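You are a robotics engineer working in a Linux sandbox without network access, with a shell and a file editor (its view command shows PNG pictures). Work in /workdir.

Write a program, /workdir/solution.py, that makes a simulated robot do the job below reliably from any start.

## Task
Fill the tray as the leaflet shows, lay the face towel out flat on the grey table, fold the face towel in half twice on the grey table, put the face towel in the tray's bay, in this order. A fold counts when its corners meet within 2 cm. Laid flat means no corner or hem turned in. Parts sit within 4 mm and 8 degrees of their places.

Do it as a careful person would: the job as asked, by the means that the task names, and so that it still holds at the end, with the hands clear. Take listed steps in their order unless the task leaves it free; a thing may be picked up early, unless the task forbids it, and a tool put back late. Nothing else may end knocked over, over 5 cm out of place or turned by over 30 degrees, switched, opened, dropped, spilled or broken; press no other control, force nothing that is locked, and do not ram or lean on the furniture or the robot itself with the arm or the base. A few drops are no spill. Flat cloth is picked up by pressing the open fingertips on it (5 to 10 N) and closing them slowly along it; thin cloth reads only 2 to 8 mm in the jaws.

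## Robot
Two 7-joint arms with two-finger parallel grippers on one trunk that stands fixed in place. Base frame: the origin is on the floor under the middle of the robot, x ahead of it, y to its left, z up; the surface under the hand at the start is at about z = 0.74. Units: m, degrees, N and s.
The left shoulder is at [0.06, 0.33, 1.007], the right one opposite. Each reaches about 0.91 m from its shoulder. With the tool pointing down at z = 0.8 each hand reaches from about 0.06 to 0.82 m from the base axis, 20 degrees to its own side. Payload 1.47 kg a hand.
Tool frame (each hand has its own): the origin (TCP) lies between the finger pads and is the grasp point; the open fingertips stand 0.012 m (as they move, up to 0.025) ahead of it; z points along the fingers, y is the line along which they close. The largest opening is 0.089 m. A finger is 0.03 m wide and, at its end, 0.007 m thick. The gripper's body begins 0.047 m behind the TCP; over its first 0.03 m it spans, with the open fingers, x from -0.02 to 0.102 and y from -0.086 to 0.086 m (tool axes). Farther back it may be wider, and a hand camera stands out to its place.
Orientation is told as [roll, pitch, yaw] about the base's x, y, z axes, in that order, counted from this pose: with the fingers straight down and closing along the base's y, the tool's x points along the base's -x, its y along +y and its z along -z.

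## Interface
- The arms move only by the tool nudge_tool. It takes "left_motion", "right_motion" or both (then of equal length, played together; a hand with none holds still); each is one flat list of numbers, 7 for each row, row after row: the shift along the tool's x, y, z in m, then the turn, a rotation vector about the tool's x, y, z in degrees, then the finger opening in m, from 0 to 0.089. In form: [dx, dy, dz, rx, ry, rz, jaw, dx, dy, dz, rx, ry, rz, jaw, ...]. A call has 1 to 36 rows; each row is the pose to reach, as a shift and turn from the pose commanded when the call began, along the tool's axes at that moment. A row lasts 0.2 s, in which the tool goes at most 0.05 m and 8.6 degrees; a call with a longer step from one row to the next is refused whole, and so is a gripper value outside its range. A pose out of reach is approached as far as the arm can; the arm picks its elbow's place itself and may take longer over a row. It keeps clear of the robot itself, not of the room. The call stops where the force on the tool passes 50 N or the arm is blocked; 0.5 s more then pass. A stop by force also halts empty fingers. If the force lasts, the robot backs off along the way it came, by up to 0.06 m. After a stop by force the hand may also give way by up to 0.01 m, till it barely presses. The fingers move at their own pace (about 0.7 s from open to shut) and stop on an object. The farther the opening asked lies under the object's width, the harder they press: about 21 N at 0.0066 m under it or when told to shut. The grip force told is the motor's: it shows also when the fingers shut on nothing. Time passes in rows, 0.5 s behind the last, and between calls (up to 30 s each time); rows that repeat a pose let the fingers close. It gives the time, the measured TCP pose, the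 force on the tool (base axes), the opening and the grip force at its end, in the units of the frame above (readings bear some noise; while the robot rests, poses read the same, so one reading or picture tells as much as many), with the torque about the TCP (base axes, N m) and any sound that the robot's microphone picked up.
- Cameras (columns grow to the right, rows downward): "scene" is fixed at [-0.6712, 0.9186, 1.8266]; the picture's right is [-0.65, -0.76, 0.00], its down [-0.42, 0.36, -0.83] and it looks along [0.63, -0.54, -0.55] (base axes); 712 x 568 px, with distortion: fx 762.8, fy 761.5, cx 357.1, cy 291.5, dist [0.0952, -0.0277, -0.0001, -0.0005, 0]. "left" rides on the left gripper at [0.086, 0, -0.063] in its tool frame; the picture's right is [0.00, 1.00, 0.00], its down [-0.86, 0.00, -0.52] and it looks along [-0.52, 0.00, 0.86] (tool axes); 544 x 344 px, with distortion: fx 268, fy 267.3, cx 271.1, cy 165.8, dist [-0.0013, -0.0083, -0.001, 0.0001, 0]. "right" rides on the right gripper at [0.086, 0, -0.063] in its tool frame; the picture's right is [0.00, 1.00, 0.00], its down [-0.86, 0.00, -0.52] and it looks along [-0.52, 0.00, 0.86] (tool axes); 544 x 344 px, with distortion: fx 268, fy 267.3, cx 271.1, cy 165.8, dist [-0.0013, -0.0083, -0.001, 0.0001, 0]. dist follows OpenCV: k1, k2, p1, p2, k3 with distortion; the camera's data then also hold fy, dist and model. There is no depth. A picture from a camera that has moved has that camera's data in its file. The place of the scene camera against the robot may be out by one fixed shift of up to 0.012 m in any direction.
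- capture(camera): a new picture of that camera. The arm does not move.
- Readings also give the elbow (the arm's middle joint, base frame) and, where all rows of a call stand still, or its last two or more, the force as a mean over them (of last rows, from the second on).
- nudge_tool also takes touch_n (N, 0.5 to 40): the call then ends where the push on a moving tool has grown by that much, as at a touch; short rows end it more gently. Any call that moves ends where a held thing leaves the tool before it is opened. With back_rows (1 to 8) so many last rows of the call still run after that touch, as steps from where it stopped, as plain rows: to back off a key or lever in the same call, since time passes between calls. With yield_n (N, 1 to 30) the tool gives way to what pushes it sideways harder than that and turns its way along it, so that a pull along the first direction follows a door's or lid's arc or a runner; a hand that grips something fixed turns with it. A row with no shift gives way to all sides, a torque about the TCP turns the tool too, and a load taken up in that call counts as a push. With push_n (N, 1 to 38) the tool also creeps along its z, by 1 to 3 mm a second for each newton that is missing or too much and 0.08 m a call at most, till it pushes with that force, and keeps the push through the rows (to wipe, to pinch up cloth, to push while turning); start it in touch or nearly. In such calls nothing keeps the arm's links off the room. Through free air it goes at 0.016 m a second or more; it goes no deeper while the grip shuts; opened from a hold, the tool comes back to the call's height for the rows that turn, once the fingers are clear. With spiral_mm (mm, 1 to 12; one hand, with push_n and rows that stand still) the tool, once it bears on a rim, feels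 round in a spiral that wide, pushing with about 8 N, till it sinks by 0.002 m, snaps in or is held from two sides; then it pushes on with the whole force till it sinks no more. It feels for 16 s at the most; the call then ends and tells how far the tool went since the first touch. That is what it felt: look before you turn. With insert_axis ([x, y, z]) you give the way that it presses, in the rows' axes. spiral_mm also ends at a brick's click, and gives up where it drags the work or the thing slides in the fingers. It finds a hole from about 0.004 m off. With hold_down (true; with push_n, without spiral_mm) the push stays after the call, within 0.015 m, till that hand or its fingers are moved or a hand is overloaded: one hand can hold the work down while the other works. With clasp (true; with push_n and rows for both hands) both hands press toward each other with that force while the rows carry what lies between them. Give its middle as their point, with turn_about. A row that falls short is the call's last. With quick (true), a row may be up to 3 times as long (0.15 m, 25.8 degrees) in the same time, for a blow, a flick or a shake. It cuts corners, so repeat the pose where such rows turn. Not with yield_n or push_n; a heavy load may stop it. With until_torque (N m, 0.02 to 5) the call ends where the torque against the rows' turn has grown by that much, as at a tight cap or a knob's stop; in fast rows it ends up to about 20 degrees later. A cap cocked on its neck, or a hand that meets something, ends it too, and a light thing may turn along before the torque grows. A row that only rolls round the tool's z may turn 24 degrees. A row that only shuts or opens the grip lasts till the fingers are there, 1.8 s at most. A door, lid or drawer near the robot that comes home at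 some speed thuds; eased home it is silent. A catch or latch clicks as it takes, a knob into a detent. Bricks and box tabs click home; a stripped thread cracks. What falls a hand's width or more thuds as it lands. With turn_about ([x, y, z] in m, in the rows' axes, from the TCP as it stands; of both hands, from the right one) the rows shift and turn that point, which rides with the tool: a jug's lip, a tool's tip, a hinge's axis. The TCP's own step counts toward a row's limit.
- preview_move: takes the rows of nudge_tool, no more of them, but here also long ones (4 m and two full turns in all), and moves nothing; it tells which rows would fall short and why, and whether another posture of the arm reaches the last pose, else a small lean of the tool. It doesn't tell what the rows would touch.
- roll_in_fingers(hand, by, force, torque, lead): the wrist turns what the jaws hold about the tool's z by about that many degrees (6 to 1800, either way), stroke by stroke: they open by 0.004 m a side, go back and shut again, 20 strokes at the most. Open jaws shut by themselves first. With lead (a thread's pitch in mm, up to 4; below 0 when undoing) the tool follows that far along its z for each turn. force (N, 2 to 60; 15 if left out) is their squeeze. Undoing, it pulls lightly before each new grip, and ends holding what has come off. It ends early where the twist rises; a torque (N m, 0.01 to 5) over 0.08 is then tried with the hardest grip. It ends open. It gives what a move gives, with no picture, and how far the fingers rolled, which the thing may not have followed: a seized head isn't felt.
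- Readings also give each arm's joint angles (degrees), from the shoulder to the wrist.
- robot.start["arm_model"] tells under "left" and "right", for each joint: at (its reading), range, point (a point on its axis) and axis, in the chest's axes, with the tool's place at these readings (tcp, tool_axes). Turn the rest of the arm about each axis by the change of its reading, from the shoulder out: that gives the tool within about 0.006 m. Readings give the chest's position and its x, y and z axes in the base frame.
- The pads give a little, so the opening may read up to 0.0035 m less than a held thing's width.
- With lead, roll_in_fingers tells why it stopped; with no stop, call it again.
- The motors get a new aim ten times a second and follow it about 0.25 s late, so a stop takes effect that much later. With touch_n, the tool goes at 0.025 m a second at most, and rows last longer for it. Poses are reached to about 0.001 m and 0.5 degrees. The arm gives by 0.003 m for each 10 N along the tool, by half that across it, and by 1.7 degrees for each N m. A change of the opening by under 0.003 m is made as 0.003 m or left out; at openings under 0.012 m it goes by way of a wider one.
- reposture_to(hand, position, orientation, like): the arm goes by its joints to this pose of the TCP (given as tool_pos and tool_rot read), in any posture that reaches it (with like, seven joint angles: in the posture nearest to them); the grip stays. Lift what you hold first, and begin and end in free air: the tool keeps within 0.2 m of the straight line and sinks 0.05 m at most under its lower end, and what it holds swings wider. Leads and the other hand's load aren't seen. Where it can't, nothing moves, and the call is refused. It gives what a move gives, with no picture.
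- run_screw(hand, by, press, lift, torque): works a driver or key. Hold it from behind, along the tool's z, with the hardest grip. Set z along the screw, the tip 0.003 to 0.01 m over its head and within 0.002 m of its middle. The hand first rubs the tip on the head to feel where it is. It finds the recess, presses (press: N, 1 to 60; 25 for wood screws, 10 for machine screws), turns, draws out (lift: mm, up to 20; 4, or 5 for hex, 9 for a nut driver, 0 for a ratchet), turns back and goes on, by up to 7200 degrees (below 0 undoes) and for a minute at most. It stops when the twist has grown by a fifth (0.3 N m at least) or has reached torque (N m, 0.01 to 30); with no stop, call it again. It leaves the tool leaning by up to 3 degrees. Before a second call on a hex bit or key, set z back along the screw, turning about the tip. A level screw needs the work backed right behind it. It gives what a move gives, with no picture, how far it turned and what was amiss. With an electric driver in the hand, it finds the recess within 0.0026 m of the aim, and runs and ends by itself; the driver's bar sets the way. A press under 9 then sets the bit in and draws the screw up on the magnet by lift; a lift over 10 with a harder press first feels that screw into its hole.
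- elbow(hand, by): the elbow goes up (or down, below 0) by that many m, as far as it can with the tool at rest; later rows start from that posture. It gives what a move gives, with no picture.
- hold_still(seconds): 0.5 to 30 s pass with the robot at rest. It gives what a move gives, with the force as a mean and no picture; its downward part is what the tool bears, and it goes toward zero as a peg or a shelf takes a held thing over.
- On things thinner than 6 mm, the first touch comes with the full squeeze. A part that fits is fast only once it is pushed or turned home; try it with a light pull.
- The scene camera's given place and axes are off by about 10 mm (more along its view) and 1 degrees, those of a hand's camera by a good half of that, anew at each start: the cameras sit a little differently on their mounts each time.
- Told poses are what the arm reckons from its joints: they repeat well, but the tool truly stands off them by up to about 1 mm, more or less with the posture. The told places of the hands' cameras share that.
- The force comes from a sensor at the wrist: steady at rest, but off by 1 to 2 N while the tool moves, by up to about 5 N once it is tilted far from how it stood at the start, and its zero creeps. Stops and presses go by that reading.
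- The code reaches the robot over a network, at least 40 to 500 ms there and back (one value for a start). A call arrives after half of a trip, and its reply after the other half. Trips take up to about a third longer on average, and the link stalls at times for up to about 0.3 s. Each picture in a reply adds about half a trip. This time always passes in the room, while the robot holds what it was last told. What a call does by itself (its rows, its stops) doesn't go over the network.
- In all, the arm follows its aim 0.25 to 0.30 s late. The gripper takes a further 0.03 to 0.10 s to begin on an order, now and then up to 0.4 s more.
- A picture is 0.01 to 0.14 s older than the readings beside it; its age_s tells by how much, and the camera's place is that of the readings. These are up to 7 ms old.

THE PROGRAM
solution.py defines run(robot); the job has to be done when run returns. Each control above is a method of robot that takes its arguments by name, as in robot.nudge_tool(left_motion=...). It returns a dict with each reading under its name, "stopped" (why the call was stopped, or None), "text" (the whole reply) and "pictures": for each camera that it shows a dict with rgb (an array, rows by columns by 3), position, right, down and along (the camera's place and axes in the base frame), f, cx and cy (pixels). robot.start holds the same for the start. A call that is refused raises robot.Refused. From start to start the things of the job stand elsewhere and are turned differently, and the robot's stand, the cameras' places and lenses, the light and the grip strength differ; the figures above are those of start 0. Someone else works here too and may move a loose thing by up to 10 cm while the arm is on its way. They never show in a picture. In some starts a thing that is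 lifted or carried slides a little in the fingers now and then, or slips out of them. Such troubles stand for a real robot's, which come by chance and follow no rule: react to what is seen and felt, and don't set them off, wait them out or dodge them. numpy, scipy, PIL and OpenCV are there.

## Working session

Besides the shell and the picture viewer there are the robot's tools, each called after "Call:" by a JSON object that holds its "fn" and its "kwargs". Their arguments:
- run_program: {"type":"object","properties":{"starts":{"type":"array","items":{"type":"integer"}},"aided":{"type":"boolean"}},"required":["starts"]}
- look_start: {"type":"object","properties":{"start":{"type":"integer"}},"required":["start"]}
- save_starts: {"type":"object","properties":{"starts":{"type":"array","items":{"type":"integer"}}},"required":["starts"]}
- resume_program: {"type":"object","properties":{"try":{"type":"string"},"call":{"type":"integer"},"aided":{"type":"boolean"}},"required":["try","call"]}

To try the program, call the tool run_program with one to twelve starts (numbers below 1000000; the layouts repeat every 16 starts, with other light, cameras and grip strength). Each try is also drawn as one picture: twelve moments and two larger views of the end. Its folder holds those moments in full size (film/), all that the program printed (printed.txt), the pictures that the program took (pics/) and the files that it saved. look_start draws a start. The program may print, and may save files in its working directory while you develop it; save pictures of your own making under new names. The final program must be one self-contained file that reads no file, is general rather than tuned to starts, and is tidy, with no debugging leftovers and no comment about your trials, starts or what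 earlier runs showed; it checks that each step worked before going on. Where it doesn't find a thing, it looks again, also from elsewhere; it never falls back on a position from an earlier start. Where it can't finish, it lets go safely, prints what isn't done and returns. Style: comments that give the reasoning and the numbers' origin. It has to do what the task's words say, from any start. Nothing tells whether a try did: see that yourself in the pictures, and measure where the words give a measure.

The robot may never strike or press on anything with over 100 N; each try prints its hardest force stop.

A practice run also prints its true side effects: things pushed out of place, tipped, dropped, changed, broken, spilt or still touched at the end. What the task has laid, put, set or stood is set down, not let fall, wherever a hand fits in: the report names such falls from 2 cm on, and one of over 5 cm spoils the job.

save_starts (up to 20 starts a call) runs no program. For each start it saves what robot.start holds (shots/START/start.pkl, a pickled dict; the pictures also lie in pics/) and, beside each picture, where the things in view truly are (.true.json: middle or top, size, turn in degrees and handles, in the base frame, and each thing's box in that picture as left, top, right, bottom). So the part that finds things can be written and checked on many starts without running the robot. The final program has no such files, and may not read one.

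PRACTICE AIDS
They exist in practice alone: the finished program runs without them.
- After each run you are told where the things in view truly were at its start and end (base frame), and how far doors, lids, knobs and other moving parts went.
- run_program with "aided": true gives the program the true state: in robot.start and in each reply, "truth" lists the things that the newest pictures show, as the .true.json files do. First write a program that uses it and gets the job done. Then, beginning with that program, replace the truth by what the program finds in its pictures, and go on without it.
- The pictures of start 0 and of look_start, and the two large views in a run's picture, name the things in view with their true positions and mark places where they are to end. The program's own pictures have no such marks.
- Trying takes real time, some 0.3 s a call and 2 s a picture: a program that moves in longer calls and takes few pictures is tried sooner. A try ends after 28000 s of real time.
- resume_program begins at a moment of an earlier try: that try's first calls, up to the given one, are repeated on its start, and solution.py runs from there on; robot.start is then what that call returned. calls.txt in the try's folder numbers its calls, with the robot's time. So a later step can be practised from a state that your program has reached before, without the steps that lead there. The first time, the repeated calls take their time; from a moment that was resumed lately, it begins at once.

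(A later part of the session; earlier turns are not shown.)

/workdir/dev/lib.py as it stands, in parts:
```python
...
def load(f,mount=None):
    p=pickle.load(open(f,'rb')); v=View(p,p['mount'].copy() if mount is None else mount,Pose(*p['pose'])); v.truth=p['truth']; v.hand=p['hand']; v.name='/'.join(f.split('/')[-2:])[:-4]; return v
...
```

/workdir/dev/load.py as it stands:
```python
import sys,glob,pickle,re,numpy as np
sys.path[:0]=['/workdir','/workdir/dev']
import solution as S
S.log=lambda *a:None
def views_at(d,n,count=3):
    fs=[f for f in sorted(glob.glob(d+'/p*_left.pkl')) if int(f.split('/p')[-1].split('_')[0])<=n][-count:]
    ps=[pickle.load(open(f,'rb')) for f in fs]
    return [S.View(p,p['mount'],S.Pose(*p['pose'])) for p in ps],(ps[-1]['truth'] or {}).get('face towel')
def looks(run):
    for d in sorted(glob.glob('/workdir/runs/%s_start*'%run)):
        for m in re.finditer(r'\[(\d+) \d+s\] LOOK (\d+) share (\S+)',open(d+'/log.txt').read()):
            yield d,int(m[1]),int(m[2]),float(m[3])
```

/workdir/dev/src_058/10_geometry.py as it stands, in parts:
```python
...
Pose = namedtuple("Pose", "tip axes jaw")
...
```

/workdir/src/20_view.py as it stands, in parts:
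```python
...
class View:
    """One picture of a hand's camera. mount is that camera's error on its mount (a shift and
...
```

```bash
cd /workdir && cat dev/head.txt dev/final.py && cat src/10_geometry.py src/20_view.py src/30_robot.py
```

```text
"""Fills the guest tray as the leaflet shows, lays the face towel flat, folds it in half twice
and lays it in the tray's bay.

Everything is found with the two hand cameras, which are first calibrated on the tray. Each step
is checked in a new picture and done again if it does not hold.
"""
import glob,re
parts=[open('/workdir/dev/head.txt').read()]
for f in sorted(glob.glob('/workdir/src/*.py')):
    parts.append('\n'.join(l for l in open(f).read().split('\n') if not l.rstrip().endswith('#DEV')).strip('\n'))
s=parts[0].strip('\n')+'\n\n'+'\n\n\n'.join(parts[1:])+'\n'
open('/workdir/tmp/final.py','w').write(s)
for n,l in enumerate(s.split('\n'),1):
    if len(l)>100: print('long',n,len(l),l.strip()[:60])
print(len(s.split('\n')),'lines')
from collections import namedtuple
from functools import cached_property

import cv2
import numpy as np
from scipy import ndimage
from scipy.optimize import least_squares
from scipy.spatial.transform import Rotation

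# ---------------------------------------------------------------------------------------
# Geometry. Metres and degrees in the robot's base frame unless said otherwise.
# ---------------------------------------------------------------------------------------

TABLE = 0.74                                  # height of the table top, from the job's data
UP = np.array([0.0, 0.0, 1.0])
HANDS = ("left", "right")
OTHER = {"left": "right", "right": "left"}
SHOULDER = {"left": np.array([0.06, 0.33, 1.007]), "right": np.array([0.06, -0.33, 1.007])}
FINGERS_DOWN = np.diag([-1.0, 1.0, -1.0])     # the tool's axes at roll = pitch = yaw = 0
OPEN = 0.089
CAMERA_AT = np.array([0.086, 0.0, -0.063])    # a hand's camera in its tool frame
CAMERA_PITCH = 31.3                           # its view against the fingers: asin(0.52)

# A hand's pose, told by the point midway between the fingertips: they touch things first.
Pose = namedtuple("Pose", "tip axes jaw")


class Unfinished(Exception):
    """A step cannot be done; the text says why."""


def best_of(options):
    """The option whose first entry, its score, is the highest."""
    return max(options, key=lambda option: option[0])


def unit(v):
    return np.asarray(v, float) / max(np.linalg.norm(v), 1e-12)


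def level(v):
    """The horizontal part of a vector."""
    return np.array([v[0], v[1], 0.0])


def at_height(p, z):
    return np.array([p[0], p[1], z])


def span(v):
    """Horizontal length."""
    return float(np.hypot(v[0], v[1]))


def heading(degrees):
    return np.array([np.cos(np.radians(degrees)), np.sin(np.radians(degrees)), 0.0])


def bearing(v):
    return float(np.degrees(np.arctan2(v[1], v[0])))


def wrap(degrees):
    return (degrees + 180.0) % 360.0 - 180.0


def turn(vector):
    """Rotation matrix of a rotation vector in degrees."""
    return Rotation.from_rotvec(vector, degrees=True).as_matrix()


def leaned(axes, by, toward):
    """The same tool axes with the fingers swung from straight down toward a bearing."""
    return turn(np.cross(heading(toward), UP) * by) @ axes


def facing(yaw, lean=0.0, toward=0.0):
    """Tool axes with the camera looking along the bearing yaw and the jaws closing across it."""
    return leaned(turn(UP * yaw) @ FINGERS_DOWN, lean, toward)


def yaw_and_swing(axes):
    """Splits tool axes into a yaw about the vertical and the swing (rotation vector) after it."""
    pivot = np.cross(-UP, axes[:, 2])
    swing = unit(pivot) * np.degrees(np.arctan2(np.linalg.norm(pivot), -axes[2, 2]))
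    return bearing(turn(-swing) @ -axes[:, 0]), swing


def tip_lead(jaw):
    """How far the fingertips stand ahead of the TCP. They swing on 55 mm links, which gives
    the stated 12 mm when open and 25 mm at most."""
    return np.sqrt(0.055 ** 2 - (jaw / 2 - 0.0086) ** 2) - 0.030


def tcp_of(pose):
    return pose.tip - pose.axes[:, 2] * tip_lead(pose.jaw)


def opened(pose, jaw):
    """The pose after the jaws alone have moved: the TCP stays, the fingertips swing."""
    return Pose(tcp_of(pose) + pose.axes[:, 2] * tip_lead(jaw), pose.axes, jaw)


def raised(pose, by):
    return pose._replace(tip=pose.tip + UP * by)


def at_least(pose, z):
    return raised(pose, max(0.0, z - pose.tip[2]))


def stretch_of(hand, pose):
    """From the shoulder to the wrist joint, which by the arm model lies 0.247 behind the TCP
    and 0.076 off the tool's axis."""
    along = pose.axes[:, 2]
    v = tcp_of(pose) - 0.247 * along - SHOULDER[hand]
    axial = v @ along
    return np.hypot(axial, np.linalg.norm(v - axial * along) - 0.076)


def in_reach(hand, pose):
    """The elbow allows a stretch of 0.12 to 0.649; near both ends the arm moves badly."""
    return 0.17 < stretch_of(hand, pose) < 0.632


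def wrist_twist(hand, pose):
    """The yaw against the arm's own bearing, 0 to 360: the last joint ends near 0 and 360."""
    return (yaw_and_swing(pose.axes)[0] - bearing(pose.tip - SHOULDER[hand])) % 360.0


def twist_ok(hand, pose, margin=25.0):
    return margin < wrist_twist(hand, pose) < 360.0 - margin


def reaching(hand, tip, axes, jaw):
    """The pose asked for, leaned from or toward the shoulder just as far as the reach needs."""
    tip = np.asarray(tip, float)
    way = -1 if stretch_of(hand, Pose(tip, axes, jaw)) < 0.4 else 1
    for lean in range(0, 66):
        pose = Pose(tip, leaned(axes, way * lean, bearing(tip - SHOULDER[hand])), jaw)
        if in_reach(hand, pose):
            break
    return pose


def drawn_in(hand, pose):
    """A pose on the way somewhere, shifted level toward the shoulder as far as the reach needs."""
    for _ in range(30):
        if stretch_of(hand, pose) < 0.632:
            break
        pose = pose._replace(tip=pose.tip + 0.005 * unit(level(SHOULDER[hand] - pose.tip)))
    return pose


def looking(hand, target, distance, yaw):
    """The pose that shows a target to a hand's camera from straight above, or else swung round
    the target toward or away from the shoulder as far as an easy reach needs."""
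    target = np.asarray(target, float)
    axes = facing(yaw, CAMERA_PITCH, yaw + 180.0)
    offset = UP * distance + axes @ (UP * tip_lead(OPEN) - CAMERA_AT)
    options = []
    for by in sorted(range(-40, 35, 2), key=abs):   # swung farther, the forearm nears the table
        swing = leaned(np.eye(3), by, bearing(target - SHOULDER[hand]))
        pose = Pose(target + swing @ offset, swing @ axes, OPEN)
        stretch = stretch_of(hand, pose)
        options.append((min(stretch - 0.27, 0.62 - stretch, 0.0), pose))
    return drawn_in(hand, best_of(options)[1])


def hand_balls(*poses):
    """Centres and radii of balls that cover a gripper in some poses. The sizes are as the other
    hand's camera shows them: x, y in the tool's axes, distance behind the fingertips, radius."""
    single = [(0, 0, 0.089, 0.028), (0, 0, 0.18, 0.046), (0, 0, 0.24, 0.06),     # palm, wrist
              (-0.04, 0, 0.12, 0.025), (0.06, 0, 0.125, 0.012), (0.095, 0, 0.097, 0.023)]
    centres, radii = [], []
    for pose in poses:
        pad, link = pose.jaw / 2 + 0.006, 0.05 + 0.3 * pose.jaw
        paired = [(x, pad, back, 0.007) for x in (-0.008, 0.008) for back in (0.007, 0.02, 0.033)]
        paired += [(0, pad + 0.002, 0.047, 0.013), (0, (pad + link) / 2, 0.062, 0.011),
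                   (0, link, 0.078, 0.011), (0, 0.028, 0.089, 0.028), (0, 0.02, 0.13, 0.036)]
        balls = np.vstack([paired, np.array(paired) * [1, -1, 1, 1], single])
        centres.append(pose.tip + (balls[:, :3] * [1, 1, -1]) @ pose.axes.T)
        radii.append(balls[:, 3])
    return np.vstack(centres), np.concatenate(radii)


def hands_gap(one, other):
    (centres, radii), (others, their_radii) = hand_balls(one), hand_balls(other)
    return float((np.linalg.norm(centres[:, None] - others, axis=2) - radii[:, None] - their_radii).min())


# ---------------------------------------------------------------------------------------
# Pictures
# ---------------------------------------------------------------------------------------

# A tint is (ln red/green, ln blue/green) against the grey of the table, which takes out both
# shade and the camera's colour cast. Each stuff has a range of hues (the tint's angle, in
# degrees) and of strengths (its length), set round the tint that it shows in the pictures.
STUFF = {
    "wood": ((-74, -54), (0.25, 0.85)),       # (0.22, -0.45)
    "yellow": ((-92, -75), (0.50, 2.00)),     # (0.13, -0.76)
    "pink": ((-12, 28), (0.30, 1.20)),        # (0.52, 0.08)
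    "orange": ((-64, -30), (0.72, 2.50)),     # (0.61, -0.77)
    "green": ((-160, -110), (0.35, 1.50)),    # (-0.48, -0.53)
    "blue": ((110, 150), (0.28, 1.20)),       # (-0.30, 0.35)
    "grey": ((-180, 180), (0.00, 0.13)),
}


def sample(image, pixels):
    """The image between its pixels; NaN outside it."""
    flat = np.asarray(pixels, np.float32).reshape(-1, 2)
    values = ndimage.map_coordinates(image, flat.T[::-1], np.float32, order=1, cval=np.nan)
    return values.reshape(np.shape(pixels)[:-1])


class View:
    """One picture of a hand's camera. mount is that camera's error on its mount (a shift and
    a rotation vector in its own axes); it is shared, so older views gain from a calibration."""

    def __init__(self, picture, mount, pose):
        self.mount = mount
        self.told_place = np.asarray(picture["position"], float)
        told = np.column_stack([picture[k] for k in ("right", "down", "along")])
        self.told_axes = Rotation.from_matrix(told).as_matrix()
        self.focal = np.array([picture["f"], picture.get("fy", picture["f"])])
        self.centre = np.array([picture["cx"], picture["cy"]])
        self.dist = np.asarray(picture.get("dist", np.zeros(5)), float)

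        # Exposure and cast change with each picture. The table is the commonest near-grey
        # in it; no cast is stronger than 0.16, and the 2 levels added calm the darkest pixels.
        rgb = np.asarray(picture["rgb"], np.float32) + 2.0
        few = rgb[::4, ::4].reshape(-1, 3)
        cast = np.log(few[:, ::2] / few[:, 1:2]) - [0.02, -0.06]
        greys = few[(np.abs(cast).max(1) < 0.16) & (few[:, 1] > 50)]
        self.rgb = rgb / (np.median(greys, 0) if len(greys) > 200 else np.float32(120.0))
        smooth = cv2.GaussianBlur(self.rgb, (0, 0), 0.8)
        self.light, self.white = smooth.mean(2), smooth.min(2)
        self.warmth = smooth[..., 0] - smooth[..., 2]
        red, blue = (np.log(smooth[..., k] / smooth[..., 1]) for k in (0, 2))
        self.hue, self.strength = np.degrees(np.arctan2(blue, red)), np.hypot(red, blue)
        self.hidden = self.fingers(pose)

    def fingers(self, pose):
        """The pixels that the hand's own fingers cover: black ones, within 9 mm of where the
        fingers are. In their darkest parts the tint is mere grain."""
        near = np.zeros(self.light.shape, np.uint8)
        for centre, radius in zip(*hand_balls(pose)):
            depth = (centre - self.told_place) @ self.told_axes[:, 2]
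            if radius < 0.015 and depth > 0.03:
                pixel = np.round(self.project(centre)).astype(int)
                cv2.circle(near, tuple(pixel), int(self.focal[0] * (radius + 0.009) / depth), 1, -1)
        dark = (self.light < 0.3) | (self.light < 0.42) & (self.strength < 0.22)
        parts = ndimage.label(ndimage.binary_opening(dark & (near > 0), iterations=2))[0]
        fingers = np.isin(parts, parts[-3]) & (parts > 0)   # they reach in from the lower edge
        return ndimage.binary_dilation(ndimage.binary_fill_holes(fingers), iterations=4)

    def masked(self, image):
        return np.where(self.hidden, np.float32(np.nan), image.astype(np.float32))

    def shows(self, stuff):
        """1 where the picture has that stuff's colour, 0 where not, NaN behind the fingers."""
        (low, high), (weak, strong) = STUFF[stuff]
        return self.masked((self.hue >= low) & (self.hue <= high) & (self.light > 0.12)
                           & (self.strength >= weak) & (self.strength <= strong))

    @cached_property
    def purple(self):
        """0 on the table, 1 on the towel, whose tint is (0.18, 0.35). Half-way is its edge."""
        share = np.clip(self.strength * np.cos(np.radians(self.hue - 63)) / 0.39, 0, 1)
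        return self.masked(share * (np.abs(self.hue - 63) < 40))

    def frame(self, mount=None):
        mount = self.mount if mount is None else mount
        return self.told_place + self.told_axes @ mount[:3], self.told_axes @ turn(mount[3:])

    @property
    def place(self):
        return self.frame()[0]

    def project(self, points, mount=None):
        """Pixels of points (any shape, last axis xyz)."""
        place, axes = self.frame(mount)
        local = (np.asarray(points) - place) @ axes
        depth = np.maximum(local[..., 2], 1e-3)
        x, y = local[..., 0] / depth, local[..., 1] / depth
        k1, k2, p1, p2, k3 = self.dist
        r2 = np.minimum(x * x + y * y, 2.0)   # the lens model only holds inside the picture
        radial = 1 + r2 * (k1 + r2 * (k2 + r2 * k3))
        bent = [x * radial + 2 * p1 * x * y + p2 * (r2 + 2 * x * x),
                y * radial + 2 * p2 * x * y + p1 * (r2 + 2 * y * y)]
        return np.stack(bent, -1) * self.focal + self.centre

    def on_plane(self, pixels, z):
        """Where the rays of pixels meet the level plane at height z."""
        pixels = np.asarray(pixels, float)
        ideal = cv2.undistortPoints(((pixels - self.centre) / self.focal).reshape(-1, 1, 2),
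                                    np.eye(3), self.dist).reshape(-1, 2)
        place, axes = self.frame()
        rays = np.column_stack([ideal, np.ones(len(ideal))]) @ axes.T
        reach = (z - place[2]) / np.minimum(rays[:, 2], -1e-3)
        return (place + rays * reach[:, None]).reshape(pixels.shape[:-1] + (3,))

    def at(self, image, points):
        """The image's values where points appear in it."""
        return sample(image, self.project(points))

    def edges(self, image, points, outward, reach, least):
        """Looks up to reach pixels to both sides of a model's level edge for the steepest
        outward fall of the image, if it is at least that much a pixel. Gives which points
        have one, its pixel, and the edge's normal in the picture."""
        here = self.project(points)
        along = self.project(points + 1e-4 * np.cross(UP, outward)) - here
        normal = along[:, ::-1] * [1, -1] / np.linalg.norm(along, axis=1, keepdims=True)
        normal *= np.sign(np.sum(normal * (self.project(points + 1e-4 * outward) - here), 1))[:, None]
        offsets = np.arange(-reach - 1, reach + 1.1, 0.5)
        profile = sample(self.masked(image), here[:, None] + normal[:, None] * offsets[:, None])
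        fall = np.nan_to_num(profile[:, :-2] - profile[:, 2:])
        best = 1 + np.argmax(fall[:, 1:-1] * np.exp(-(offsets[2:-2] / reach) ** 2), 1)
        before, peak, after = (fall[np.arange(len(best)), best + k] for k in (-1, 0, 1))
        nudge = np.clip((after - before) / np.maximum(4 * peak - 2 * before - 2 * after, 1e-6), -1, 1)
        found = (peak > least) & np.isfinite(profile[:, np.abs(offsets) <= 4]).all(1)
        return found, here + normal * (offsets[best + 1] + 0.5 * nudge)[:, None], normal

# ---------------------------------------------------------------------------------------
# Moving
# ---------------------------------------------------------------------------------------

class Arms:
    """Moves the hands through absolute poses and keeps the newest readings."""

    def __init__(self, robot):
        self.robot = robot
        self.now = robot.start
        self.jaw = {hand: min(OPEN, self.now[hand + "_width"]) for hand in HANDS}
        self.shut = {hand: False for hand in HANDS}   # squeezing, whatever the poses' jaw says
        self.mount = {hand: np.zeros(6) for hand in HANDS}

    def call(self, control, **arguments):
        reply = getattr(self.robot, control)(**arguments)
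        if "left_tool_pos" in reply:
            self.now = reply
        return reply

    def width(self, hand):
        return self.now[hand + "_width"]

    def force(self, hand):
        return np.array(self.now.get(hand + "_mean force", self.now[hand + "_ft_force"]))

    def pose(self, hand):
        """The measured pose, with the opening last asked for."""
        turned = Rotation.from_euler("xyz", self.now[hand + "_tool_rot"], degrees=True)
        axes = turned.as_matrix() @ FINGERS_DOWN
        tip = self.now[hand + "_tool_pos"] + axes[:, 2] * tip_lead(self.jaw[hand])
        return Pose(tip, axes, self.jaw[hand])

    def look(self, hand):
        picture = self.call("capture", camera=hand)["pictures"][hand]
        return View(picture, self.mount[hand], self.pose(hand))

    def play(self, rows, **options):
        """Sends rows (hand: poses) as they are, as shifts and turns from the present pose."""
        for hand, poses in rows.items():
            here = self.pose(hand)
            flat = []
            for pose in poses:
                flat += list(here.axes.T @ (tcp_of(pose) - tcp_of(here)))
                flat += list(Rotation.from_matrix(here.axes.T @ pose.axes).as_rotvec(degrees=True))
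                flat.append(0.0 if self.shut[hand] else min(max(pose.jaw, 0.0), OPEN))
            options[hand + "_motion"] = [float(v) for v in flat]
        reply = self.call("nudge_tool", **options)
        for hand, poses in rows.items():
            self.jaw[hand] = poses[-1].jaw
        return reply

    def legs(self, hand, ways):
        """Each leg to the ways as (start, end, start yaw, end yaw). The yaws are counted on,
        so that the hand turns the way round that its last joint allows."""
        start = self.pose(hand)
        joint = self.now[hand + "_joint angles"][6] * (1 if hand == "left" else -1)
        rough = bearing(start.tip - SHOULDER[hand]) + 180.0 + joint
        yaw = rough + wrap(yaw_and_swing(start.axes)[0] - rough)
        for end in ways:
            goal = bearing(end.tip - SHOULDER[hand]) + wrist_twist(hand, end)
            if abs(wrap(goal - yaw)) < 20.0:
                goal = yaw + wrap(goal - yaw)
            yield start, end, yaw, goal
            start, yaw = end, goal

    def rows(self, ways, step=0.04, twist=8.0):
        """Rows that take the hands together through their ways (hand: pose or list of poses)
        by at most step metres and twist degrees each."""
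        ways = {hand: [w] if isinstance(w, Pose) else w for hand, w in ways.items()}
        rows = {hand: [] for hand in ways}
        for together in zip(*[self.legs(hand, w) for hand, w in ways.items()]):
            count = 1
            for start, end, yaw, goal in together:
                swing = np.linalg.norm(yaw_and_swing(end.axes)[1] - yaw_and_swing(start.axes)[1])
                angle = abs(goal - yaw) + swing
                length = max(np.linalg.norm(end.tip - start.tip),
                             np.linalg.norm(tcp_of(end) - tcp_of(start)))
                count = max(count, int(np.ceil(max(length / step, angle / twist) - 1e-6)))
            for hand, (start, end, yaw, goal) in zip(ways, together):
                first, last = yaw_and_swing(start.axes)[1], yaw_and_swing(end.axes)[1]
                for f in np.arange(1, count + 1) / count:
                    axes = turn(first + f * (last - first)) @ facing(yaw + f * (goal - yaw))
                    rows[hand].append(Pose(start.tip + f * (end.tip - start.tip), axes,
                                           start.jaw + f * (end.jaw - start.jaw)))
        return rows

    def go(self, ways, step=0.04, twist=8.0, **options):
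        """Moves the hands through their ways. Tells whether they got there unstopped."""
        rows = self.rows(ways, step, twist)
        total = len(next(iter(rows.values())))
        for part in np.array_split(np.arange(total), -(-total // 36)):   # 36 rows fit a call
            reply = self.play({hand: [r[i] for i in part] for hand, r in rows.items()}, **options)
            if reply["stopped"] or not all(self.near(h, r[part[-1]]) for h, r in rows.items()):
                return False
        return True

    def grip(self, hand, width):
        """Shuts the jaws on something about that wide. Tells whether they hold it."""
        self.shut[hand] = True
        self.play({hand: [opened(self.pose(hand), width)]})
        return self.holds(hand, width)

    def holds(self, hand, width):
        return -0.005 < self.width(hand) - width < 0.003   # the pads give by up to 3.5 mm

    def release(self, hand, jaw):
        self.shut[hand] = False
        self.play({hand: [opened(self.pose(hand), jaw)]})

    def wound(self, hand):
        """Whether the upper arm has swung over backward. The first joint's range then ends
        just where the arm points ahead."""
        return abs(self.now[hand + "_joint angles"][0]) > 115

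    def unwind(self, hand, pose):
        """Goes to a pose by the joints, into the plain posture: elbow up, nothing twisted."""
        angles = Rotation.from_matrix(pose.axes @ FINGERS_DOWN).as_euler("xyz", degrees=True)
        try:
            self.call("reposture_to", hand=hand, position=[float(v) for v in tcp_of(pose)],
                      orientation=[float(v) for v in angles],
                      like=[0.0, 20.0, 0.0, 110.0, 0.0, 80.0, 0.0])
        except self.robot.Refused:
            pass

    def near(self, hand, pose, within=0.012, degrees=3.0):
        here = self.pose(hand)
        angle = np.degrees(Rotation.from_matrix(here.axes.T @ pose.axes).magnitude())
        return np.linalg.norm(here.tip - pose.tip) < within and angle < degrees
```

```bash
cd /workdir && cat > tmp/v12.py <<'EOF'
import sys; sys.path[:0]=['/workdir/dev','/workdir/tmp']
from load import *
import cv2, old_solution as O
res=[]
for d in sorted(glob.glob('runs/05[38]_start*')):
    for h in S.HANDS:
        l=[]
        for f in sorted(glob.glob(d+'/p*_%s.pkl'%h))[:5]:
            p=pickle.load(open(f,'rb')); v=S.View(p,p['mount']*0,S.Pose(*p['pose'])); o=O.View(p,p['mount'],None)
            m=o.hidden&~v.hidden
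            l.append((int(m.sum()),f,m,v.hidden,np.array(p['rgb'])))
        res.append(min(l,key=lambda t:t[0]))
res.sort(key=lambda t:-t[0])
ims=[]
for n,f,m,hid,rgb in res[:6]:
    im=rgb.copy(); 
    im[m]=(im[m]*0.5+[127,0,0]).astype(np.uint8)
    e=hid&~S.ndimage.binary_erosion(hid); im[e]=[0,255,0]
    ims.append(im); print(n,f)
cv2.imwrite('tmp/a.png',np.vstack([np.hstack(ims[:3]),np.hstack(ims[3:])])[...,::-1])
EOF
python3 tmp/v12.py
```

```text
831 runs/053_start1199/p002_left.pkl
770 runs/053_start1060/p003_right.pkl
394 runs/053_start1025/p002_left.pkl
292 runs/053_start1148/p003_right.pkl
233 runs/053_start1182/p009_left.pkl
136 runs/058_start1558/p020_right.pkl
```

View /workdir/tmp/a.png

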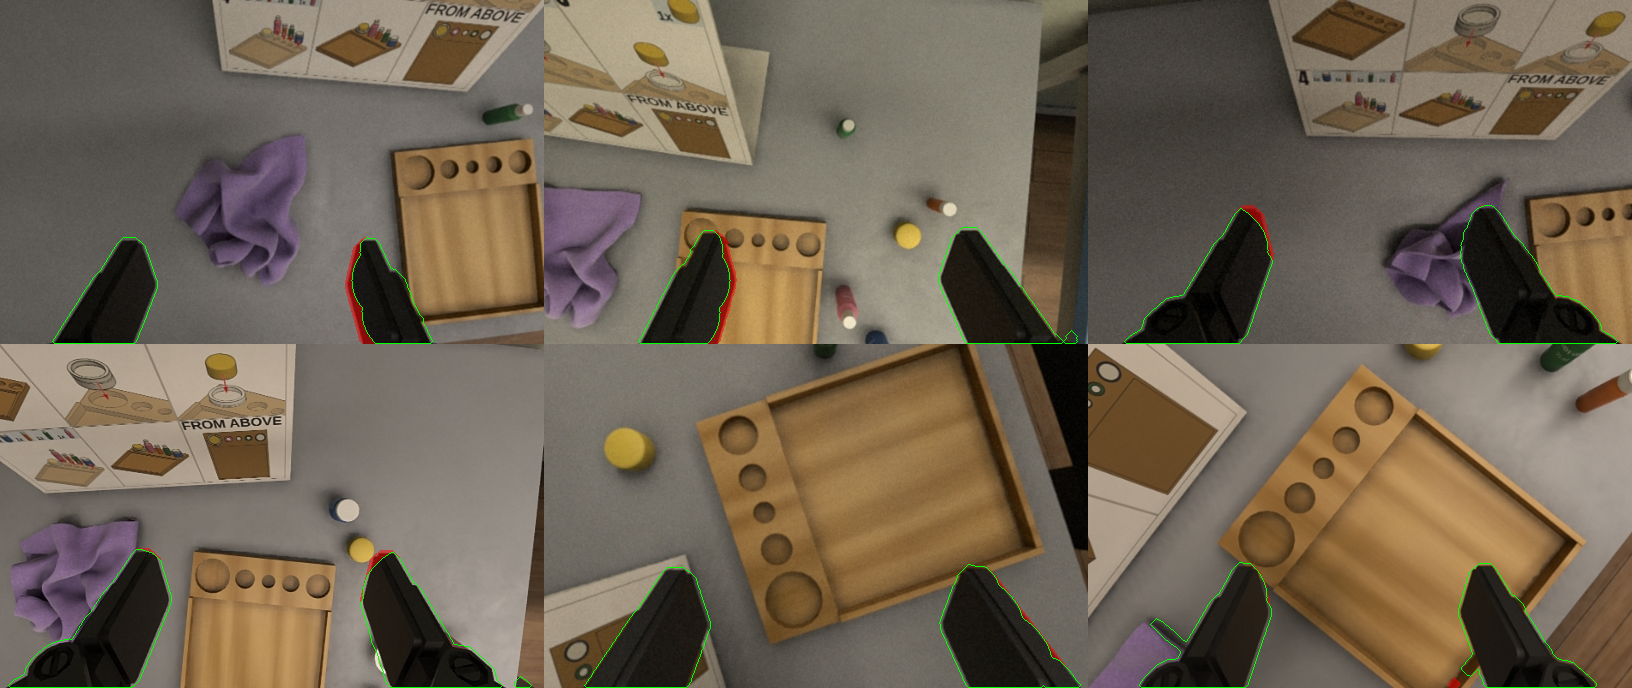

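```bash
cd /workdir && cat src/40_things.py src/45_cloth.py
```

```text
# ---------------------------------------------------------------------------------------
# The tray, its parts and the leaflet. Their sizes are measured in calibrated pictures.
# ---------------------------------------------------------------------------------------

# The tray's own axes: u from its middle toward the row of pockets, v to the left of that.
TRAY_HALF = (0.145, 0.118)
WALL_TOP, BLOCK_TOP, TRAY_FLOOR, DISH_FLOOR = 0.022, 0.018, 0.006, 0.0135
BLOCK_U, POCKET_U, BAY_U = 0.071, 0.1083, -0.034
BAY_HALF = (0.103, 0.110)

# body: height of the coloured part; top: radius of the flat top; pocket: its v in the tray;
# grip: height of the fingertips on the part, such that they stay over the 12 mm deep pocket.
# The order is the leaflet's. It also brings each bottle in between lower neighbours.
Part = namedtuple("Part", "name stuff radius height body top pocket grip")
DISH, SOAP, *BOTTLES = PARTS = (
    Part("soap dish", "grey", 0.028, 0.0225, 0.0225, 0.028, 0.083, 0.0135),
    Part("soap", "yellow", 0.0205, 0.0215, 0.0215, 0.0203, 0.083, 0.011),
    Part("foot soak jar", "blue", 0.019, 0.052, 0.040, 0.0168, -0.092, 0.022),
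    Part("lip balm", "orange", 0.010, 0.0623, 0.049, 0.0098, -0.010, 0.034),
    Part("body oil", "green", 0.013, 0.0723, 0.056, 0.0078, -0.047, 0.036),
    Part("bath foam", "pink", 0.015, 0.085, 0.066, 0.0088, 0.029, 0.045))
PLAY = 0.001                                  # a pocket's radius over its part's

# The leaflet's face, from the middle of its lower edge: half its width, its lean, its height.
LEAFLET = (0.21, 0.134, 0.265)
RING = np.array([heading(a) for a in np.arange(32) * 11.25])


class Spot(namedtuple("Spot", "x y yaw")):
    """Where a thing stands on the table; turns its own coordinates into the base's and back."""

    def world(self, local):
        return np.asarray(local) @ turn(UP * self.yaw).T + [self.x, self.y, TABLE]

    def local(self, points):
        return (np.asarray(points) - [self.x, self.y, TABLE]) @ turn(UP * self.yaw)


def plan_grid(low, high, pitch, z):
    """Points of a level rectangle; the first index runs along x, the second along y."""
    x, y = np.meshgrid(*[np.arange(low[k], high[k], pitch) for k in (0, 1)], indexing="ij")
    return np.stack([x, y, np.full_like(x, z)], -1)


WORK_AREA = (np.array([0.15, -0.75]), np.array([1.05, 0.85]))   # what the hands can get at


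def spot_tray(views, least):
    """The tray's rough place: the best fit of a wooden rectangle with grey round it, if that
    scores enough. An empty tray scores 1.5, a full one half as much."""
    pitch, best = 0.005, (0.0, None)
    grid = plan_grid(*WORK_AREA, pitch, TABLE + BLOCK_TOP)
    # The towel may lie in it, and so counts neither for it nor against it.
    wood = sum(np.nan_to_num(v.at(2 * v.shows("wood") + v.purple - 1, grid)) for v in views).clip(-1, 1)
    grey = sum(np.nan_to_num(v.at(v.shows("grey"), grid)) for v in views).clip(0, 1)
    patch = plan_grid((-0.22, -0.22), (0.221, 0.221), pitch, 0.0)
    for yaw in range(-40, 41, 4):             # the pockets face away from the robot
        out = (np.abs(patch @ turn(UP * yaw))[..., :2] - TRAY_HALF).max(-1)
        inside, around = out < 0, (out > 0) & (out < 0.025)
        score = sum(cv2.filter2D(image, -1, (part / part.sum()).astype(np.float32),
                                 borderType=cv2.BORDER_CONSTANT)
                    for image, part in ((wood, inside), (grey / 2, around)))
        at = np.unravel_index(np.argmax(score), score.shape)
        best = max(best, (score[at], Spot(*grid[at][:2], yaw)), key=lambda b: b[0])
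    return best[1] if best[0] > least else None


def tray_edges(tray, view, reach):
    """Points of the tray (its own axes) with the pixel and normal of their edge in a view."""
    (long, wide), eye = TRAY_HALF, tray.local(view.place)
    corners = np.array([[long, -wide, 0], [long, wide, 0], [-long, wide, 0], [-long, -wide, 0]])
    outline, outward = [], []
    for k, normal in enumerate(RING[::8]):
        side = np.linspace(corners[k], corners[(k + 1) % 4], 32)[1:-1]
        if (eye - corners[k]) @ normal < 0:   # seen from outside, a wall ends at the table
            side[:, 2] = np.where(side[:, 0] > BLOCK_U, BLOCK_TOP, WALL_TOP)
        outline.append(side)
        outward.append(np.tile(normal, (len(side), 1)))
    kinds = [(view.warmth, np.vstack(outline), np.vstack(outward), "grey")]
    if reach <= 6:                            # farther off, one pocket is taken for another
        pockets = [p for p in PARTS if p is not SOAP]
        rims = [[POCKET_U, p.pocket, BLOCK_TOP] + RING * (p.radius + PLAY) for p in pockets]
        kinds.append((view.light, np.vstack(rims), np.tile(-RING, (len(pockets), 1)), "wood"))
    found = []
    for image, points, normals, beyond in kinds:
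        ok, pixels, across = view.edges(image, tray.world(points),
                                        normals @ turn(UP * tray.yaw).T, reach, 0.03)
        # The colours to both sides tell the tray's edges from those of things before it.
        ok &= sample(view.shows("wood"), pixels - 3 * across) > 0.5
        ok &= sample(view.shows(beyond), pixels + 4 * across) > 0.5
        found.append((points[ok], pixels[ok], across[ok]))
    return [np.vstack(column) for column in zip(*found)]


def fit_tray(tray, views, reaches, calibrate=False):
    """Fits the tray to its edges in views of one camera, and with calibrate that camera's
    mount too. Gives the tray and how many edge points lie within a pixel of it."""
    mount = views[0].mount
    for reach in reaches:
        edges = [tray_edges(tray, view, reach) for view in views]

        def misses(x):
            spot, error = Spot(*x[:3]), x[3:] if calibrate else mount
            off = [np.sum((view.project(spot.world(points), error) - pixels) * across, 1)
                   for view, (points, pixels, across) in zip(views, edges)]
            # What the edges leave open stays near: the mounts err by some 8 mm and 0.6 degrees.
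            return np.concatenate(off + [(x - np.r_[tray, np.zeros(6)][:len(x)]) / scale])

        scale = np.array([0.02, 0.02, 3.0] + [0.008] * 3 + [0.6] * 3)[:9 if calibrate else 3]
        fit = least_squares(misses, np.r_[tray, mount][:len(scale)], loss="cauchy",
                            f_scale=max(0.5, reach / 5), x_scale=scale)
        tray = Spot(*fit.x[:3])
        if calibrate:
            mount[:] = fit.x[3:]
    return tray, int(np.sum(np.abs(fit.fun[:-len(scale)]) < 1.0))


def spot_table_edge(views, tray):
    """The x of the table's near edge left of the tray: the first straight break in the grey."""
    grid = plan_grid((tray.x - 0.36, tray.y + 0.14), (tray.x - 0.10, tray.y + 0.6), 0.002, TABLE)
    breaks = np.zeros(len(grid) - 4)
    for view in views:
        light, strength = (view.at(view.masked(image), grid) for image in (view.light, view.strength))
        step = np.abs(np.log(light[4:] / light[:-4])) + np.abs(strength[4:] - strength[:-4])
        # The share of the line, as far as it is in sight, along which light or colour jump.
        breaks = np.maximum(breaks, np.sum(step > 0.15, 1) / np.maximum(np.isfinite(step).sum(1), 100))
    lines = ndimage.label(breaks > 0.8)[0]
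    return float(grid[2:-2, 0, 0][lines == lines.max()].mean()) if lines.any() else None


def leaflet_face(across, up):
    """Points of the leaflet's face (its own axes); across runs -1 to 1, up 0 to 1."""
    across, up = np.broadcast_arrays(across, up)
    return np.stack([up * LEAFLET[1], across * LEAFLET[0], up * LEAFLET[2]], -1)


def spot_leaflet(views, tray):
    """The leaflet stands beyond the tray: an outline with print inside and bare table outside."""
    along, up = np.linspace(-1, 1, 15), np.linspace(0.03, 0.4, 6)

    def outline(by):
        return np.vstack([leaflet_face(along, -by), leaflet_face(-1 - by, up), leaflet_face(1 + by, up)])

    points = np.vstack([outline(0.0), outline(0.07), outline(-0.25)])
    weights = np.repeat([1.0, -1.2, 0.5], len(points) // 3)
    lines = []
    for view in views:
        # Print and edges are sharp, shadows are soft.
        plain = np.abs(view.light - cv2.GaussianBlur(view.light, (0, 0), 1.5)) < 0.025
        lines.append(view.masked(np.exp(-(ndimage.distance_transform_edt(plain) / 2.5) ** 2)))
    spot = Spot(tray.x + 0.3, tray.y + 0.25, 0.0)
    for wide, pitch, turned, step in (((0.18, 0.3), 0.01, 30, 3.0), ((0.015, 0.02), 0.003, 3, 1.0)):
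        grid = plan_grid(spot[:2] - np.array(wide), spot[:2] + np.array(wide), pitch, TABLE)
        grid, tries = grid.reshape(-1, 1, 3), []
        for yaw in spot.yaw + np.arange(-turned, turned + 0.1, step):
            placed = grid + points @ turn(UP * yaw).T
            score = sum(np.nan_to_num(v.at(image, placed)) for v, image in zip(views, lines)) @ weights
            tries.append((score.max(), Spot(*grid[np.argmax(score), 0, :2], yaw)))
        score, spot = max(tries)
    return spot if score > 12 else None       # as if 12 outline points met a line


def top_image(view, part):
    """An image in which a part's top stands out: tops are white, but for the soap's."""
    return view.warmth if part is SOAP else view.white


def fit_top(view, part, foot, reach=4):
    """Fits a standing part's foot to the round edge of its top. Gives the foot and the share
    of the edge that lies within a pixel."""
    rim = RING * part.top + UP * part.height
    for reach in (reach, 2):
        ok, pixels, across = view.edges(top_image(view, part), foot + rim, RING, reach, 0.03)
        if ok.sum() < 8:
            return foot, 0.0
        fit = least_squares(lambda xy: np.sum((view.project(at_height(xy, foot[2]) + rim[ok])
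                                               - pixels[ok]) * across[ok], 1),
                            foot[:2], loss="cauchy", f_scale=0.5, x_scale=0.001)
        foot = at_height(fit.x, foot[2])
    return foot, np.sum(np.abs(fit.fun) < 1.3) / len(RING)


def body_colour(view, part, foot):
    """How much of the side that a standing part turns to the camera has the part's colour."""
    toward = bearing(view.place - foot)
    points = [foot + heading(toward + a) * part.radius * 0.7 + UP * part.body * f
              for a in (-50, 0, 50) for f in (0.3, 0.55, 0.8)]
    return float(np.mean(np.nan_to_num(view.at(view.shows(part.stuff), np.array(points)))))


def spot_tops(view, part, low, high, base=TABLE):
    """Feet of the places in a rectangle where a view has a top of the part's size and height."""
    pitch = 0.002
    grid = plan_grid(low, high, pitch, base + part.height)
    plan = np.nan_to_num(view.at(view.masked(top_image(view, part)), grid), nan=0.0)
    steps = [[np.roll(plan, np.round(-ray[:2] * r / pitch).astype(int), (0, 1))
              for r in (part.top - 0.003, part.top + 0.003)] for ray in RING[::2]]
    # Brighter inside than outside nearly all round: 13 of 16 rays.
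    contrast = np.partition([inner - outer for inner, outer in steps], 3, axis=0)[3]
    peaks = (contrast > 0.08) & (contrast == ndimage.maximum_filter(contrast, 9))
    order = np.argsort(-contrast[peaks])[:8]
    fits = [fit_top(view, part, at_height(point, base)) for point in grid[peaks][order]]
    return [foot for foot, share in fits if share > 0.7]


def spot_patches(view, part):
    """Places where a view has a patch of a part's colour and size, however the part lies.
    The dish is grey like the table, but lighter."""
    pitch, middle, wide = 0.002, view.on_plane(view.centre, TABLE)[:2], 1.1 * (view.place[2] - TABLE)
    grid = plan_grid(middle - wide, middle + wide, pitch, TABLE + 0.022)
    image = view.shows(part.stuff) * (view.light > (1.1 if part is DISH else 0.0))
    plan, size = np.nan_to_num(view.at(image, grid)), part.radius / pitch
    # A whole part scores 0.8; the edge of a large face of that colour scores under 0.35.
    score = cv2.GaussianBlur(plan, (0, 0), size / 2) - cv2.GaussianBlur(plan, (0, 0), 3 * size)
    peaks = (score > 0.4) & (score == ndimage.maximum_filter(score, 41))
    return grid[peaks][np.argsort(-score[peaks])]


def spot_lying(view, part, rough):
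    """A part on its side near a place: the middle of its body and the bearing of its axis."""
    patch = plan_grid((-0.06, -0.06), (0.0605, 0.0605), 0.0015, 0.0)
    best = (0.68 if part is SOAP else 0.45, None, 0)   # the soap's round face scores up to 0.65
    colour = np.nan_to_num(view.at(view.shows(part.stuff), rough + patch))
    for axis in range(0, 180, 3):
        out = (np.abs(patch @ turn(UP * axis))[..., :2] - [part.body / 2, part.radius]).max(-1)
        inside, around = out < 0, (out > 0) & (out < 0.006)
        # A perfect match scores 1.
        score = cv2.filter2D(colour, -1, np.float32(inside / inside.sum() - around / around.sum()))
        at = np.unravel_index(np.argmax(score), score.shape)
        best = best_of([best, (score[at], rough + patch[at], axis)])
    log('lying', part.name, rnd(best[0], 2), best[1] is not None and rnd(best[1]), best[2])  #DEV
    return None if best[1] is None else best[1:]


def top_bearing(views, part, middle, axis):
    """Which end of a lying bottle is capped: white plastic lies beyond the colour there, and
    shaded table beyond the other. The hand shades some views, so all of them have a say.
    The soap has no cap, and its two faces look alike."""
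    cap = plan_grid((part.body / 2 + 0.003, -part.top / 2),
                    (part.height - part.body / 2 - 0.001, part.top / 2), 0.002, 0.0)
    one, other = (middle + cap @ turn(UP * way).T for way in (axis, axis + 180))
    return axis + 180 * (sum(np.nansum(v.at(v.white, one) - v.at(v.white, other)) for v in views) < 0)

# ---------------------------------------------------------------------------------------
# Seeing the towel
# ---------------------------------------------------------------------------------------

SIDE, LAYER = 0.297, 0.006                    # the spread towel's side; the thickness of a layer

# A point of the outline that stands out. inward halves its angle; corner, 0 to 1, tells how
# much it looks like one of the towel's own corners and not like the end of a fold.
Vertex = namedtuple("Vertex", "point inward corner")


def fit_line(points):
    """A point of the best line through points, and its direction from the first to the last."""
    middle = points.mean(0)
    way = np.linalg.svd(points - middle, full_matrices=False)[2][0]
    return middle, way * np.sign(way @ (points[-1] - points[0]))


def meeting(one, other):
    """Where two level lines cross."""
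    (a, u), (b, v) = one, other
    slant = np.cross(u, v)[2]
    return a + u * np.cross(b - a, v)[2] / (slant if abs(slant) > 1e-3 else 1e-3)


def sides_of(corners):
    """A quadrangle's sides: right, far, left, near."""
    return np.linalg.norm(corners - np.roll(corners, -1, 0), axis=1)


def layer_ends(view, corner, outward):
    """Looks at an open corner of the folded towel from above. Gives the corners of the top layer
    and of the whole stack; outward holds the directions of the two edges that meet there."""
    steps = np.arange(-0.07, 0.025, 0.0005)
    grid = corner + steps[:, None, None] * outward[0] + steps[:, None] * outward[1]
    light = view.at(view.masked(np.log(view.light)), grid)
    bare = ndimage.gaussian_filter(np.nan_to_num(view.at(view.purple, grid), nan=1.0), 2) < 0.5
    # A hem casts a sharp dark line, 25 mm long at least. Shadows and ripples are as steep in
    # a blurred picture, and the weave gives only short marks.
    falls = []
    for sigma, order in (((1.5, 5), (1, 0)), ((5, 1.5), (0, 1))):
        sharp, soft = (ndimage.gaussian_filter(light, s, order) for s in (sigma, 6))
        marks = ndimage.label(sharp - np.minimum(soft, 0) < -0.012)[0]
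        lengths = [box[order[0]].stop - box[order[0]].start for box in ndimage.find_objects(marks)]
        falls.append((np.array([0] + lengths) >= 50)[marks])
    found = []
    for ends in ([bare | fall for fall in falls], [bare, bare]):
        first = [np.argmax(end, axis) for axis, end in enumerate(ends)]
        at = np.array([50, 50])
        for _ in range(4):                    # each edge is read 4 to 20 mm before the other one
            at = np.array([np.median(first[k][max(at[1 - k] - 40, 0):max(at[1 - k] - 8, 1)])
                           for k in (0, 1)], int)
        found.append(grid[tuple(at)])
    return found


class Cloth:
    """The towel in views that differ by a shift of the camera. outline runs round it
    anticlockwise in 1 mm steps, or is None where they don't show it."""

    def __init__(self, views, around):
        self.views, self.outline, pitch = views, None, 0.001
        grid = plan_grid(around[:2] - 0.33, around[:2] + 0.33, pitch, TABLE + LAYER / 2)
        plans = [view.at(view.purple, grid) for view in views]
        plan = np.nan_to_num(np.fmin.reduce(plans))   # any view that sees past it rules it out
        solid = ndimage.binary_opening(ndimage.gaussian_filter(plan, 0.8) > 0.5)
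        rims = cv2.findContours(np.uint8(solid), cv2.RETR_EXTERNAL, cv2.CHAIN_APPROX_NONE)[0]
        rim = max(rims, key=cv2.contourArea, default=None)
        if rim is None or cv2.contourArea(rim) * pitch ** 2 < 0.1 * SIDE ** 2:
            return
        self.share = cv2.contourArea(rim) * pitch ** 2 / SIDE ** 2
        points = ndimage.gaussian_filter1d(grid[rim[:, 0, 1], rim[:, 0, 0]], 1.0, axis=0, mode="wrap")
        if np.cross(points, np.roll(points, -1, 0))[:, 2].sum() < 0:
            points = points[::-1]
        run = np.r_[0, np.cumsum(np.linalg.norm(np.diff(points, axis=0), axis=1))]
        self.outline = np.column_stack([np.interp(np.arange(0, run[-1], pitch), run, c) for c in points.T])
        self.middle = (self.outline.min(0) + self.outline.max(0)) / 2
        # The weave, freed from shading, for matching the views.
        self.weave = []
        for view in views:
            light = np.log(view.rgb.sum(2))
            fine = cv2.GaussianBlur(light, (0, 0), 0.7) - cv2.GaussianBlur(light, (0, 0), 3.0)
            self.weave.append(view.masked(fine / np.sqrt(cv2.GaussianBlur(fine ** 2, (0, 0), 3.0) + 1e-6)))

    def lift(self, point):
        """The point of the cloth that the view most nearly overhead shows at a place of the
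        plan: along that ray, where a 16 mm patch of weave and outline agrees in all views."""
        seeing = [k for k, v in enumerate(self.views) if np.isfinite(v.at(v.purple, point))]
        first = min(seeing or [0], key=lambda k: span(self.views[k].place - point))
        eye, heights = self.views[first].place, TABLE + np.arange(-0.004, 0.08, 0.001)
        patch = point + plan_grid((-0.008, -0.008), (0.0081, 0.0081), 0.001, 0.0).reshape(-1, 3)
        rays = eye + (patch - eye) * ((heights - eye[2]) / (point[2] - eye[2]))[:, None, None]
        weave = np.array([v.at(image, rays) for v, image in zip(self.views, self.weave)])
        purple = np.array([v.at(v.purple, rays) for v in self.views])
        misses = np.nan_to_num(((weave - weave[first]) * purple[first]) ** 2, nan=1.5)
        misses += np.nan_to_num(10 * (purple - purple[first]) ** 2)
        return rays[np.argmin(misses.sum((0, 2)))].mean(0)

    def stretch(self, first, last):
        return self.outline[np.arange(first, last) % len(self.outline)]

    @cached_property
    def vertices(self):
        """Where the outline turns by 30 degrees or more within 20 mm to each side."""
        before, after = (np.roll(self.outline, k, 0) - self.outline for k in (20, -20))
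        bend = np.degrees(np.arctan2(np.cross(after, before)[:, 2], -np.sum(before * after, 1)))
        found = []
        for k in np.flatnonzero((bend > 30) & (bend == ndimage.maximum_filter1d(bend, 41, mode="wrap"))):
            sides = self.stretch(k - 36, k - 5), self.stretch(k + 6, k + 37)
            lines = [fit_line(side) for side in sides]
            angle = np.degrees(np.arccos(np.clip(-lines[0][1] @ lines[1][1], -1, 1)))
            crooked = max(np.abs(np.cross(s - a, u)[:, 2]).max() for s, (a, u) in zip(sides, lines))
            blunt = span(meeting(*lines) - self.outline[k])
            inward = unit(lines[1][1] - lines[0][1])
            near, far = (self.lift(self.outline[k] + inward * d) for d in (0.012, 0.028))
            # A corner is square, sharp, straight-sided and one layer high.
            odd = [(angle - 90) / 20, max(blunt - 0.002, 0) / 0.005, crooked / 0.004,
                   max(near[2] - TABLE - LAYER - 0.002, 0) / 0.003, max(far[2] - TABLE - LAYER, 0) / 0.016]
            found.append(Vertex(near - inward * 0.012, inward, float(np.exp(-np.sum(np.square(odd)) / 2))))
            self.notes = getattr(self, 'notes', []) + [(angle, blunt * 1e3, crooked * 1e3, (near[2] - TABLE) * 1e3, (far[2] - TABLE) * 1e3)]  #DEV
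        return found

    def quadrangle(self):
        """The corners of the four lines that the outline follows, anticlockwise from the near
        right one, and how far the outline strays from those lines."""
        box = cv2.boxPoints(cv2.minAreaRect(np.float32(self.outline[:, :2])))
        ends = sorted(np.argmin(np.linalg.norm(self.outline[:, :2] - b, axis=1)) for b in box)
        ends.append(ends[0] + len(self.outline))
        if np.diff(ends).min() < 40:
            return None, 1.0
        sides = [self.stretch(a, b) for a, b in zip(ends, ends[1:])]
        lines = [fit_line(side[8:-8]) for side in sides]
        corners = np.array([meeting(lines[k - 1], lines[k]) for k in range(4)])
        stray = max(np.abs(np.cross(s - a, u)[:, 2]).max() for s, (a, u) in zip(sides, lines))
        stray = max(stray, *(span(c - s[0]) for c, s in zip(corners, sides)))
        return np.roll(corners, -np.argmin(corners[:, 0] + corners[:, 1]), 0), stray

    def flat(self):
        """The corners if it lies spread out, else None. Cloth does not stretch, so a ridge or a
        turned-in hem shows as a short side, and a turned-in corner as a dent."""
        corners, stray = self.quadrangle()
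        log('  quad', corners is not None and rnd(sides_of(corners)), 'stray %.4f share %.3f' % (stray, self.share))  #DEV
        return corners if stray < 0.0075 and sides_of(corners).min() > SIDE - 0.008 else None
```

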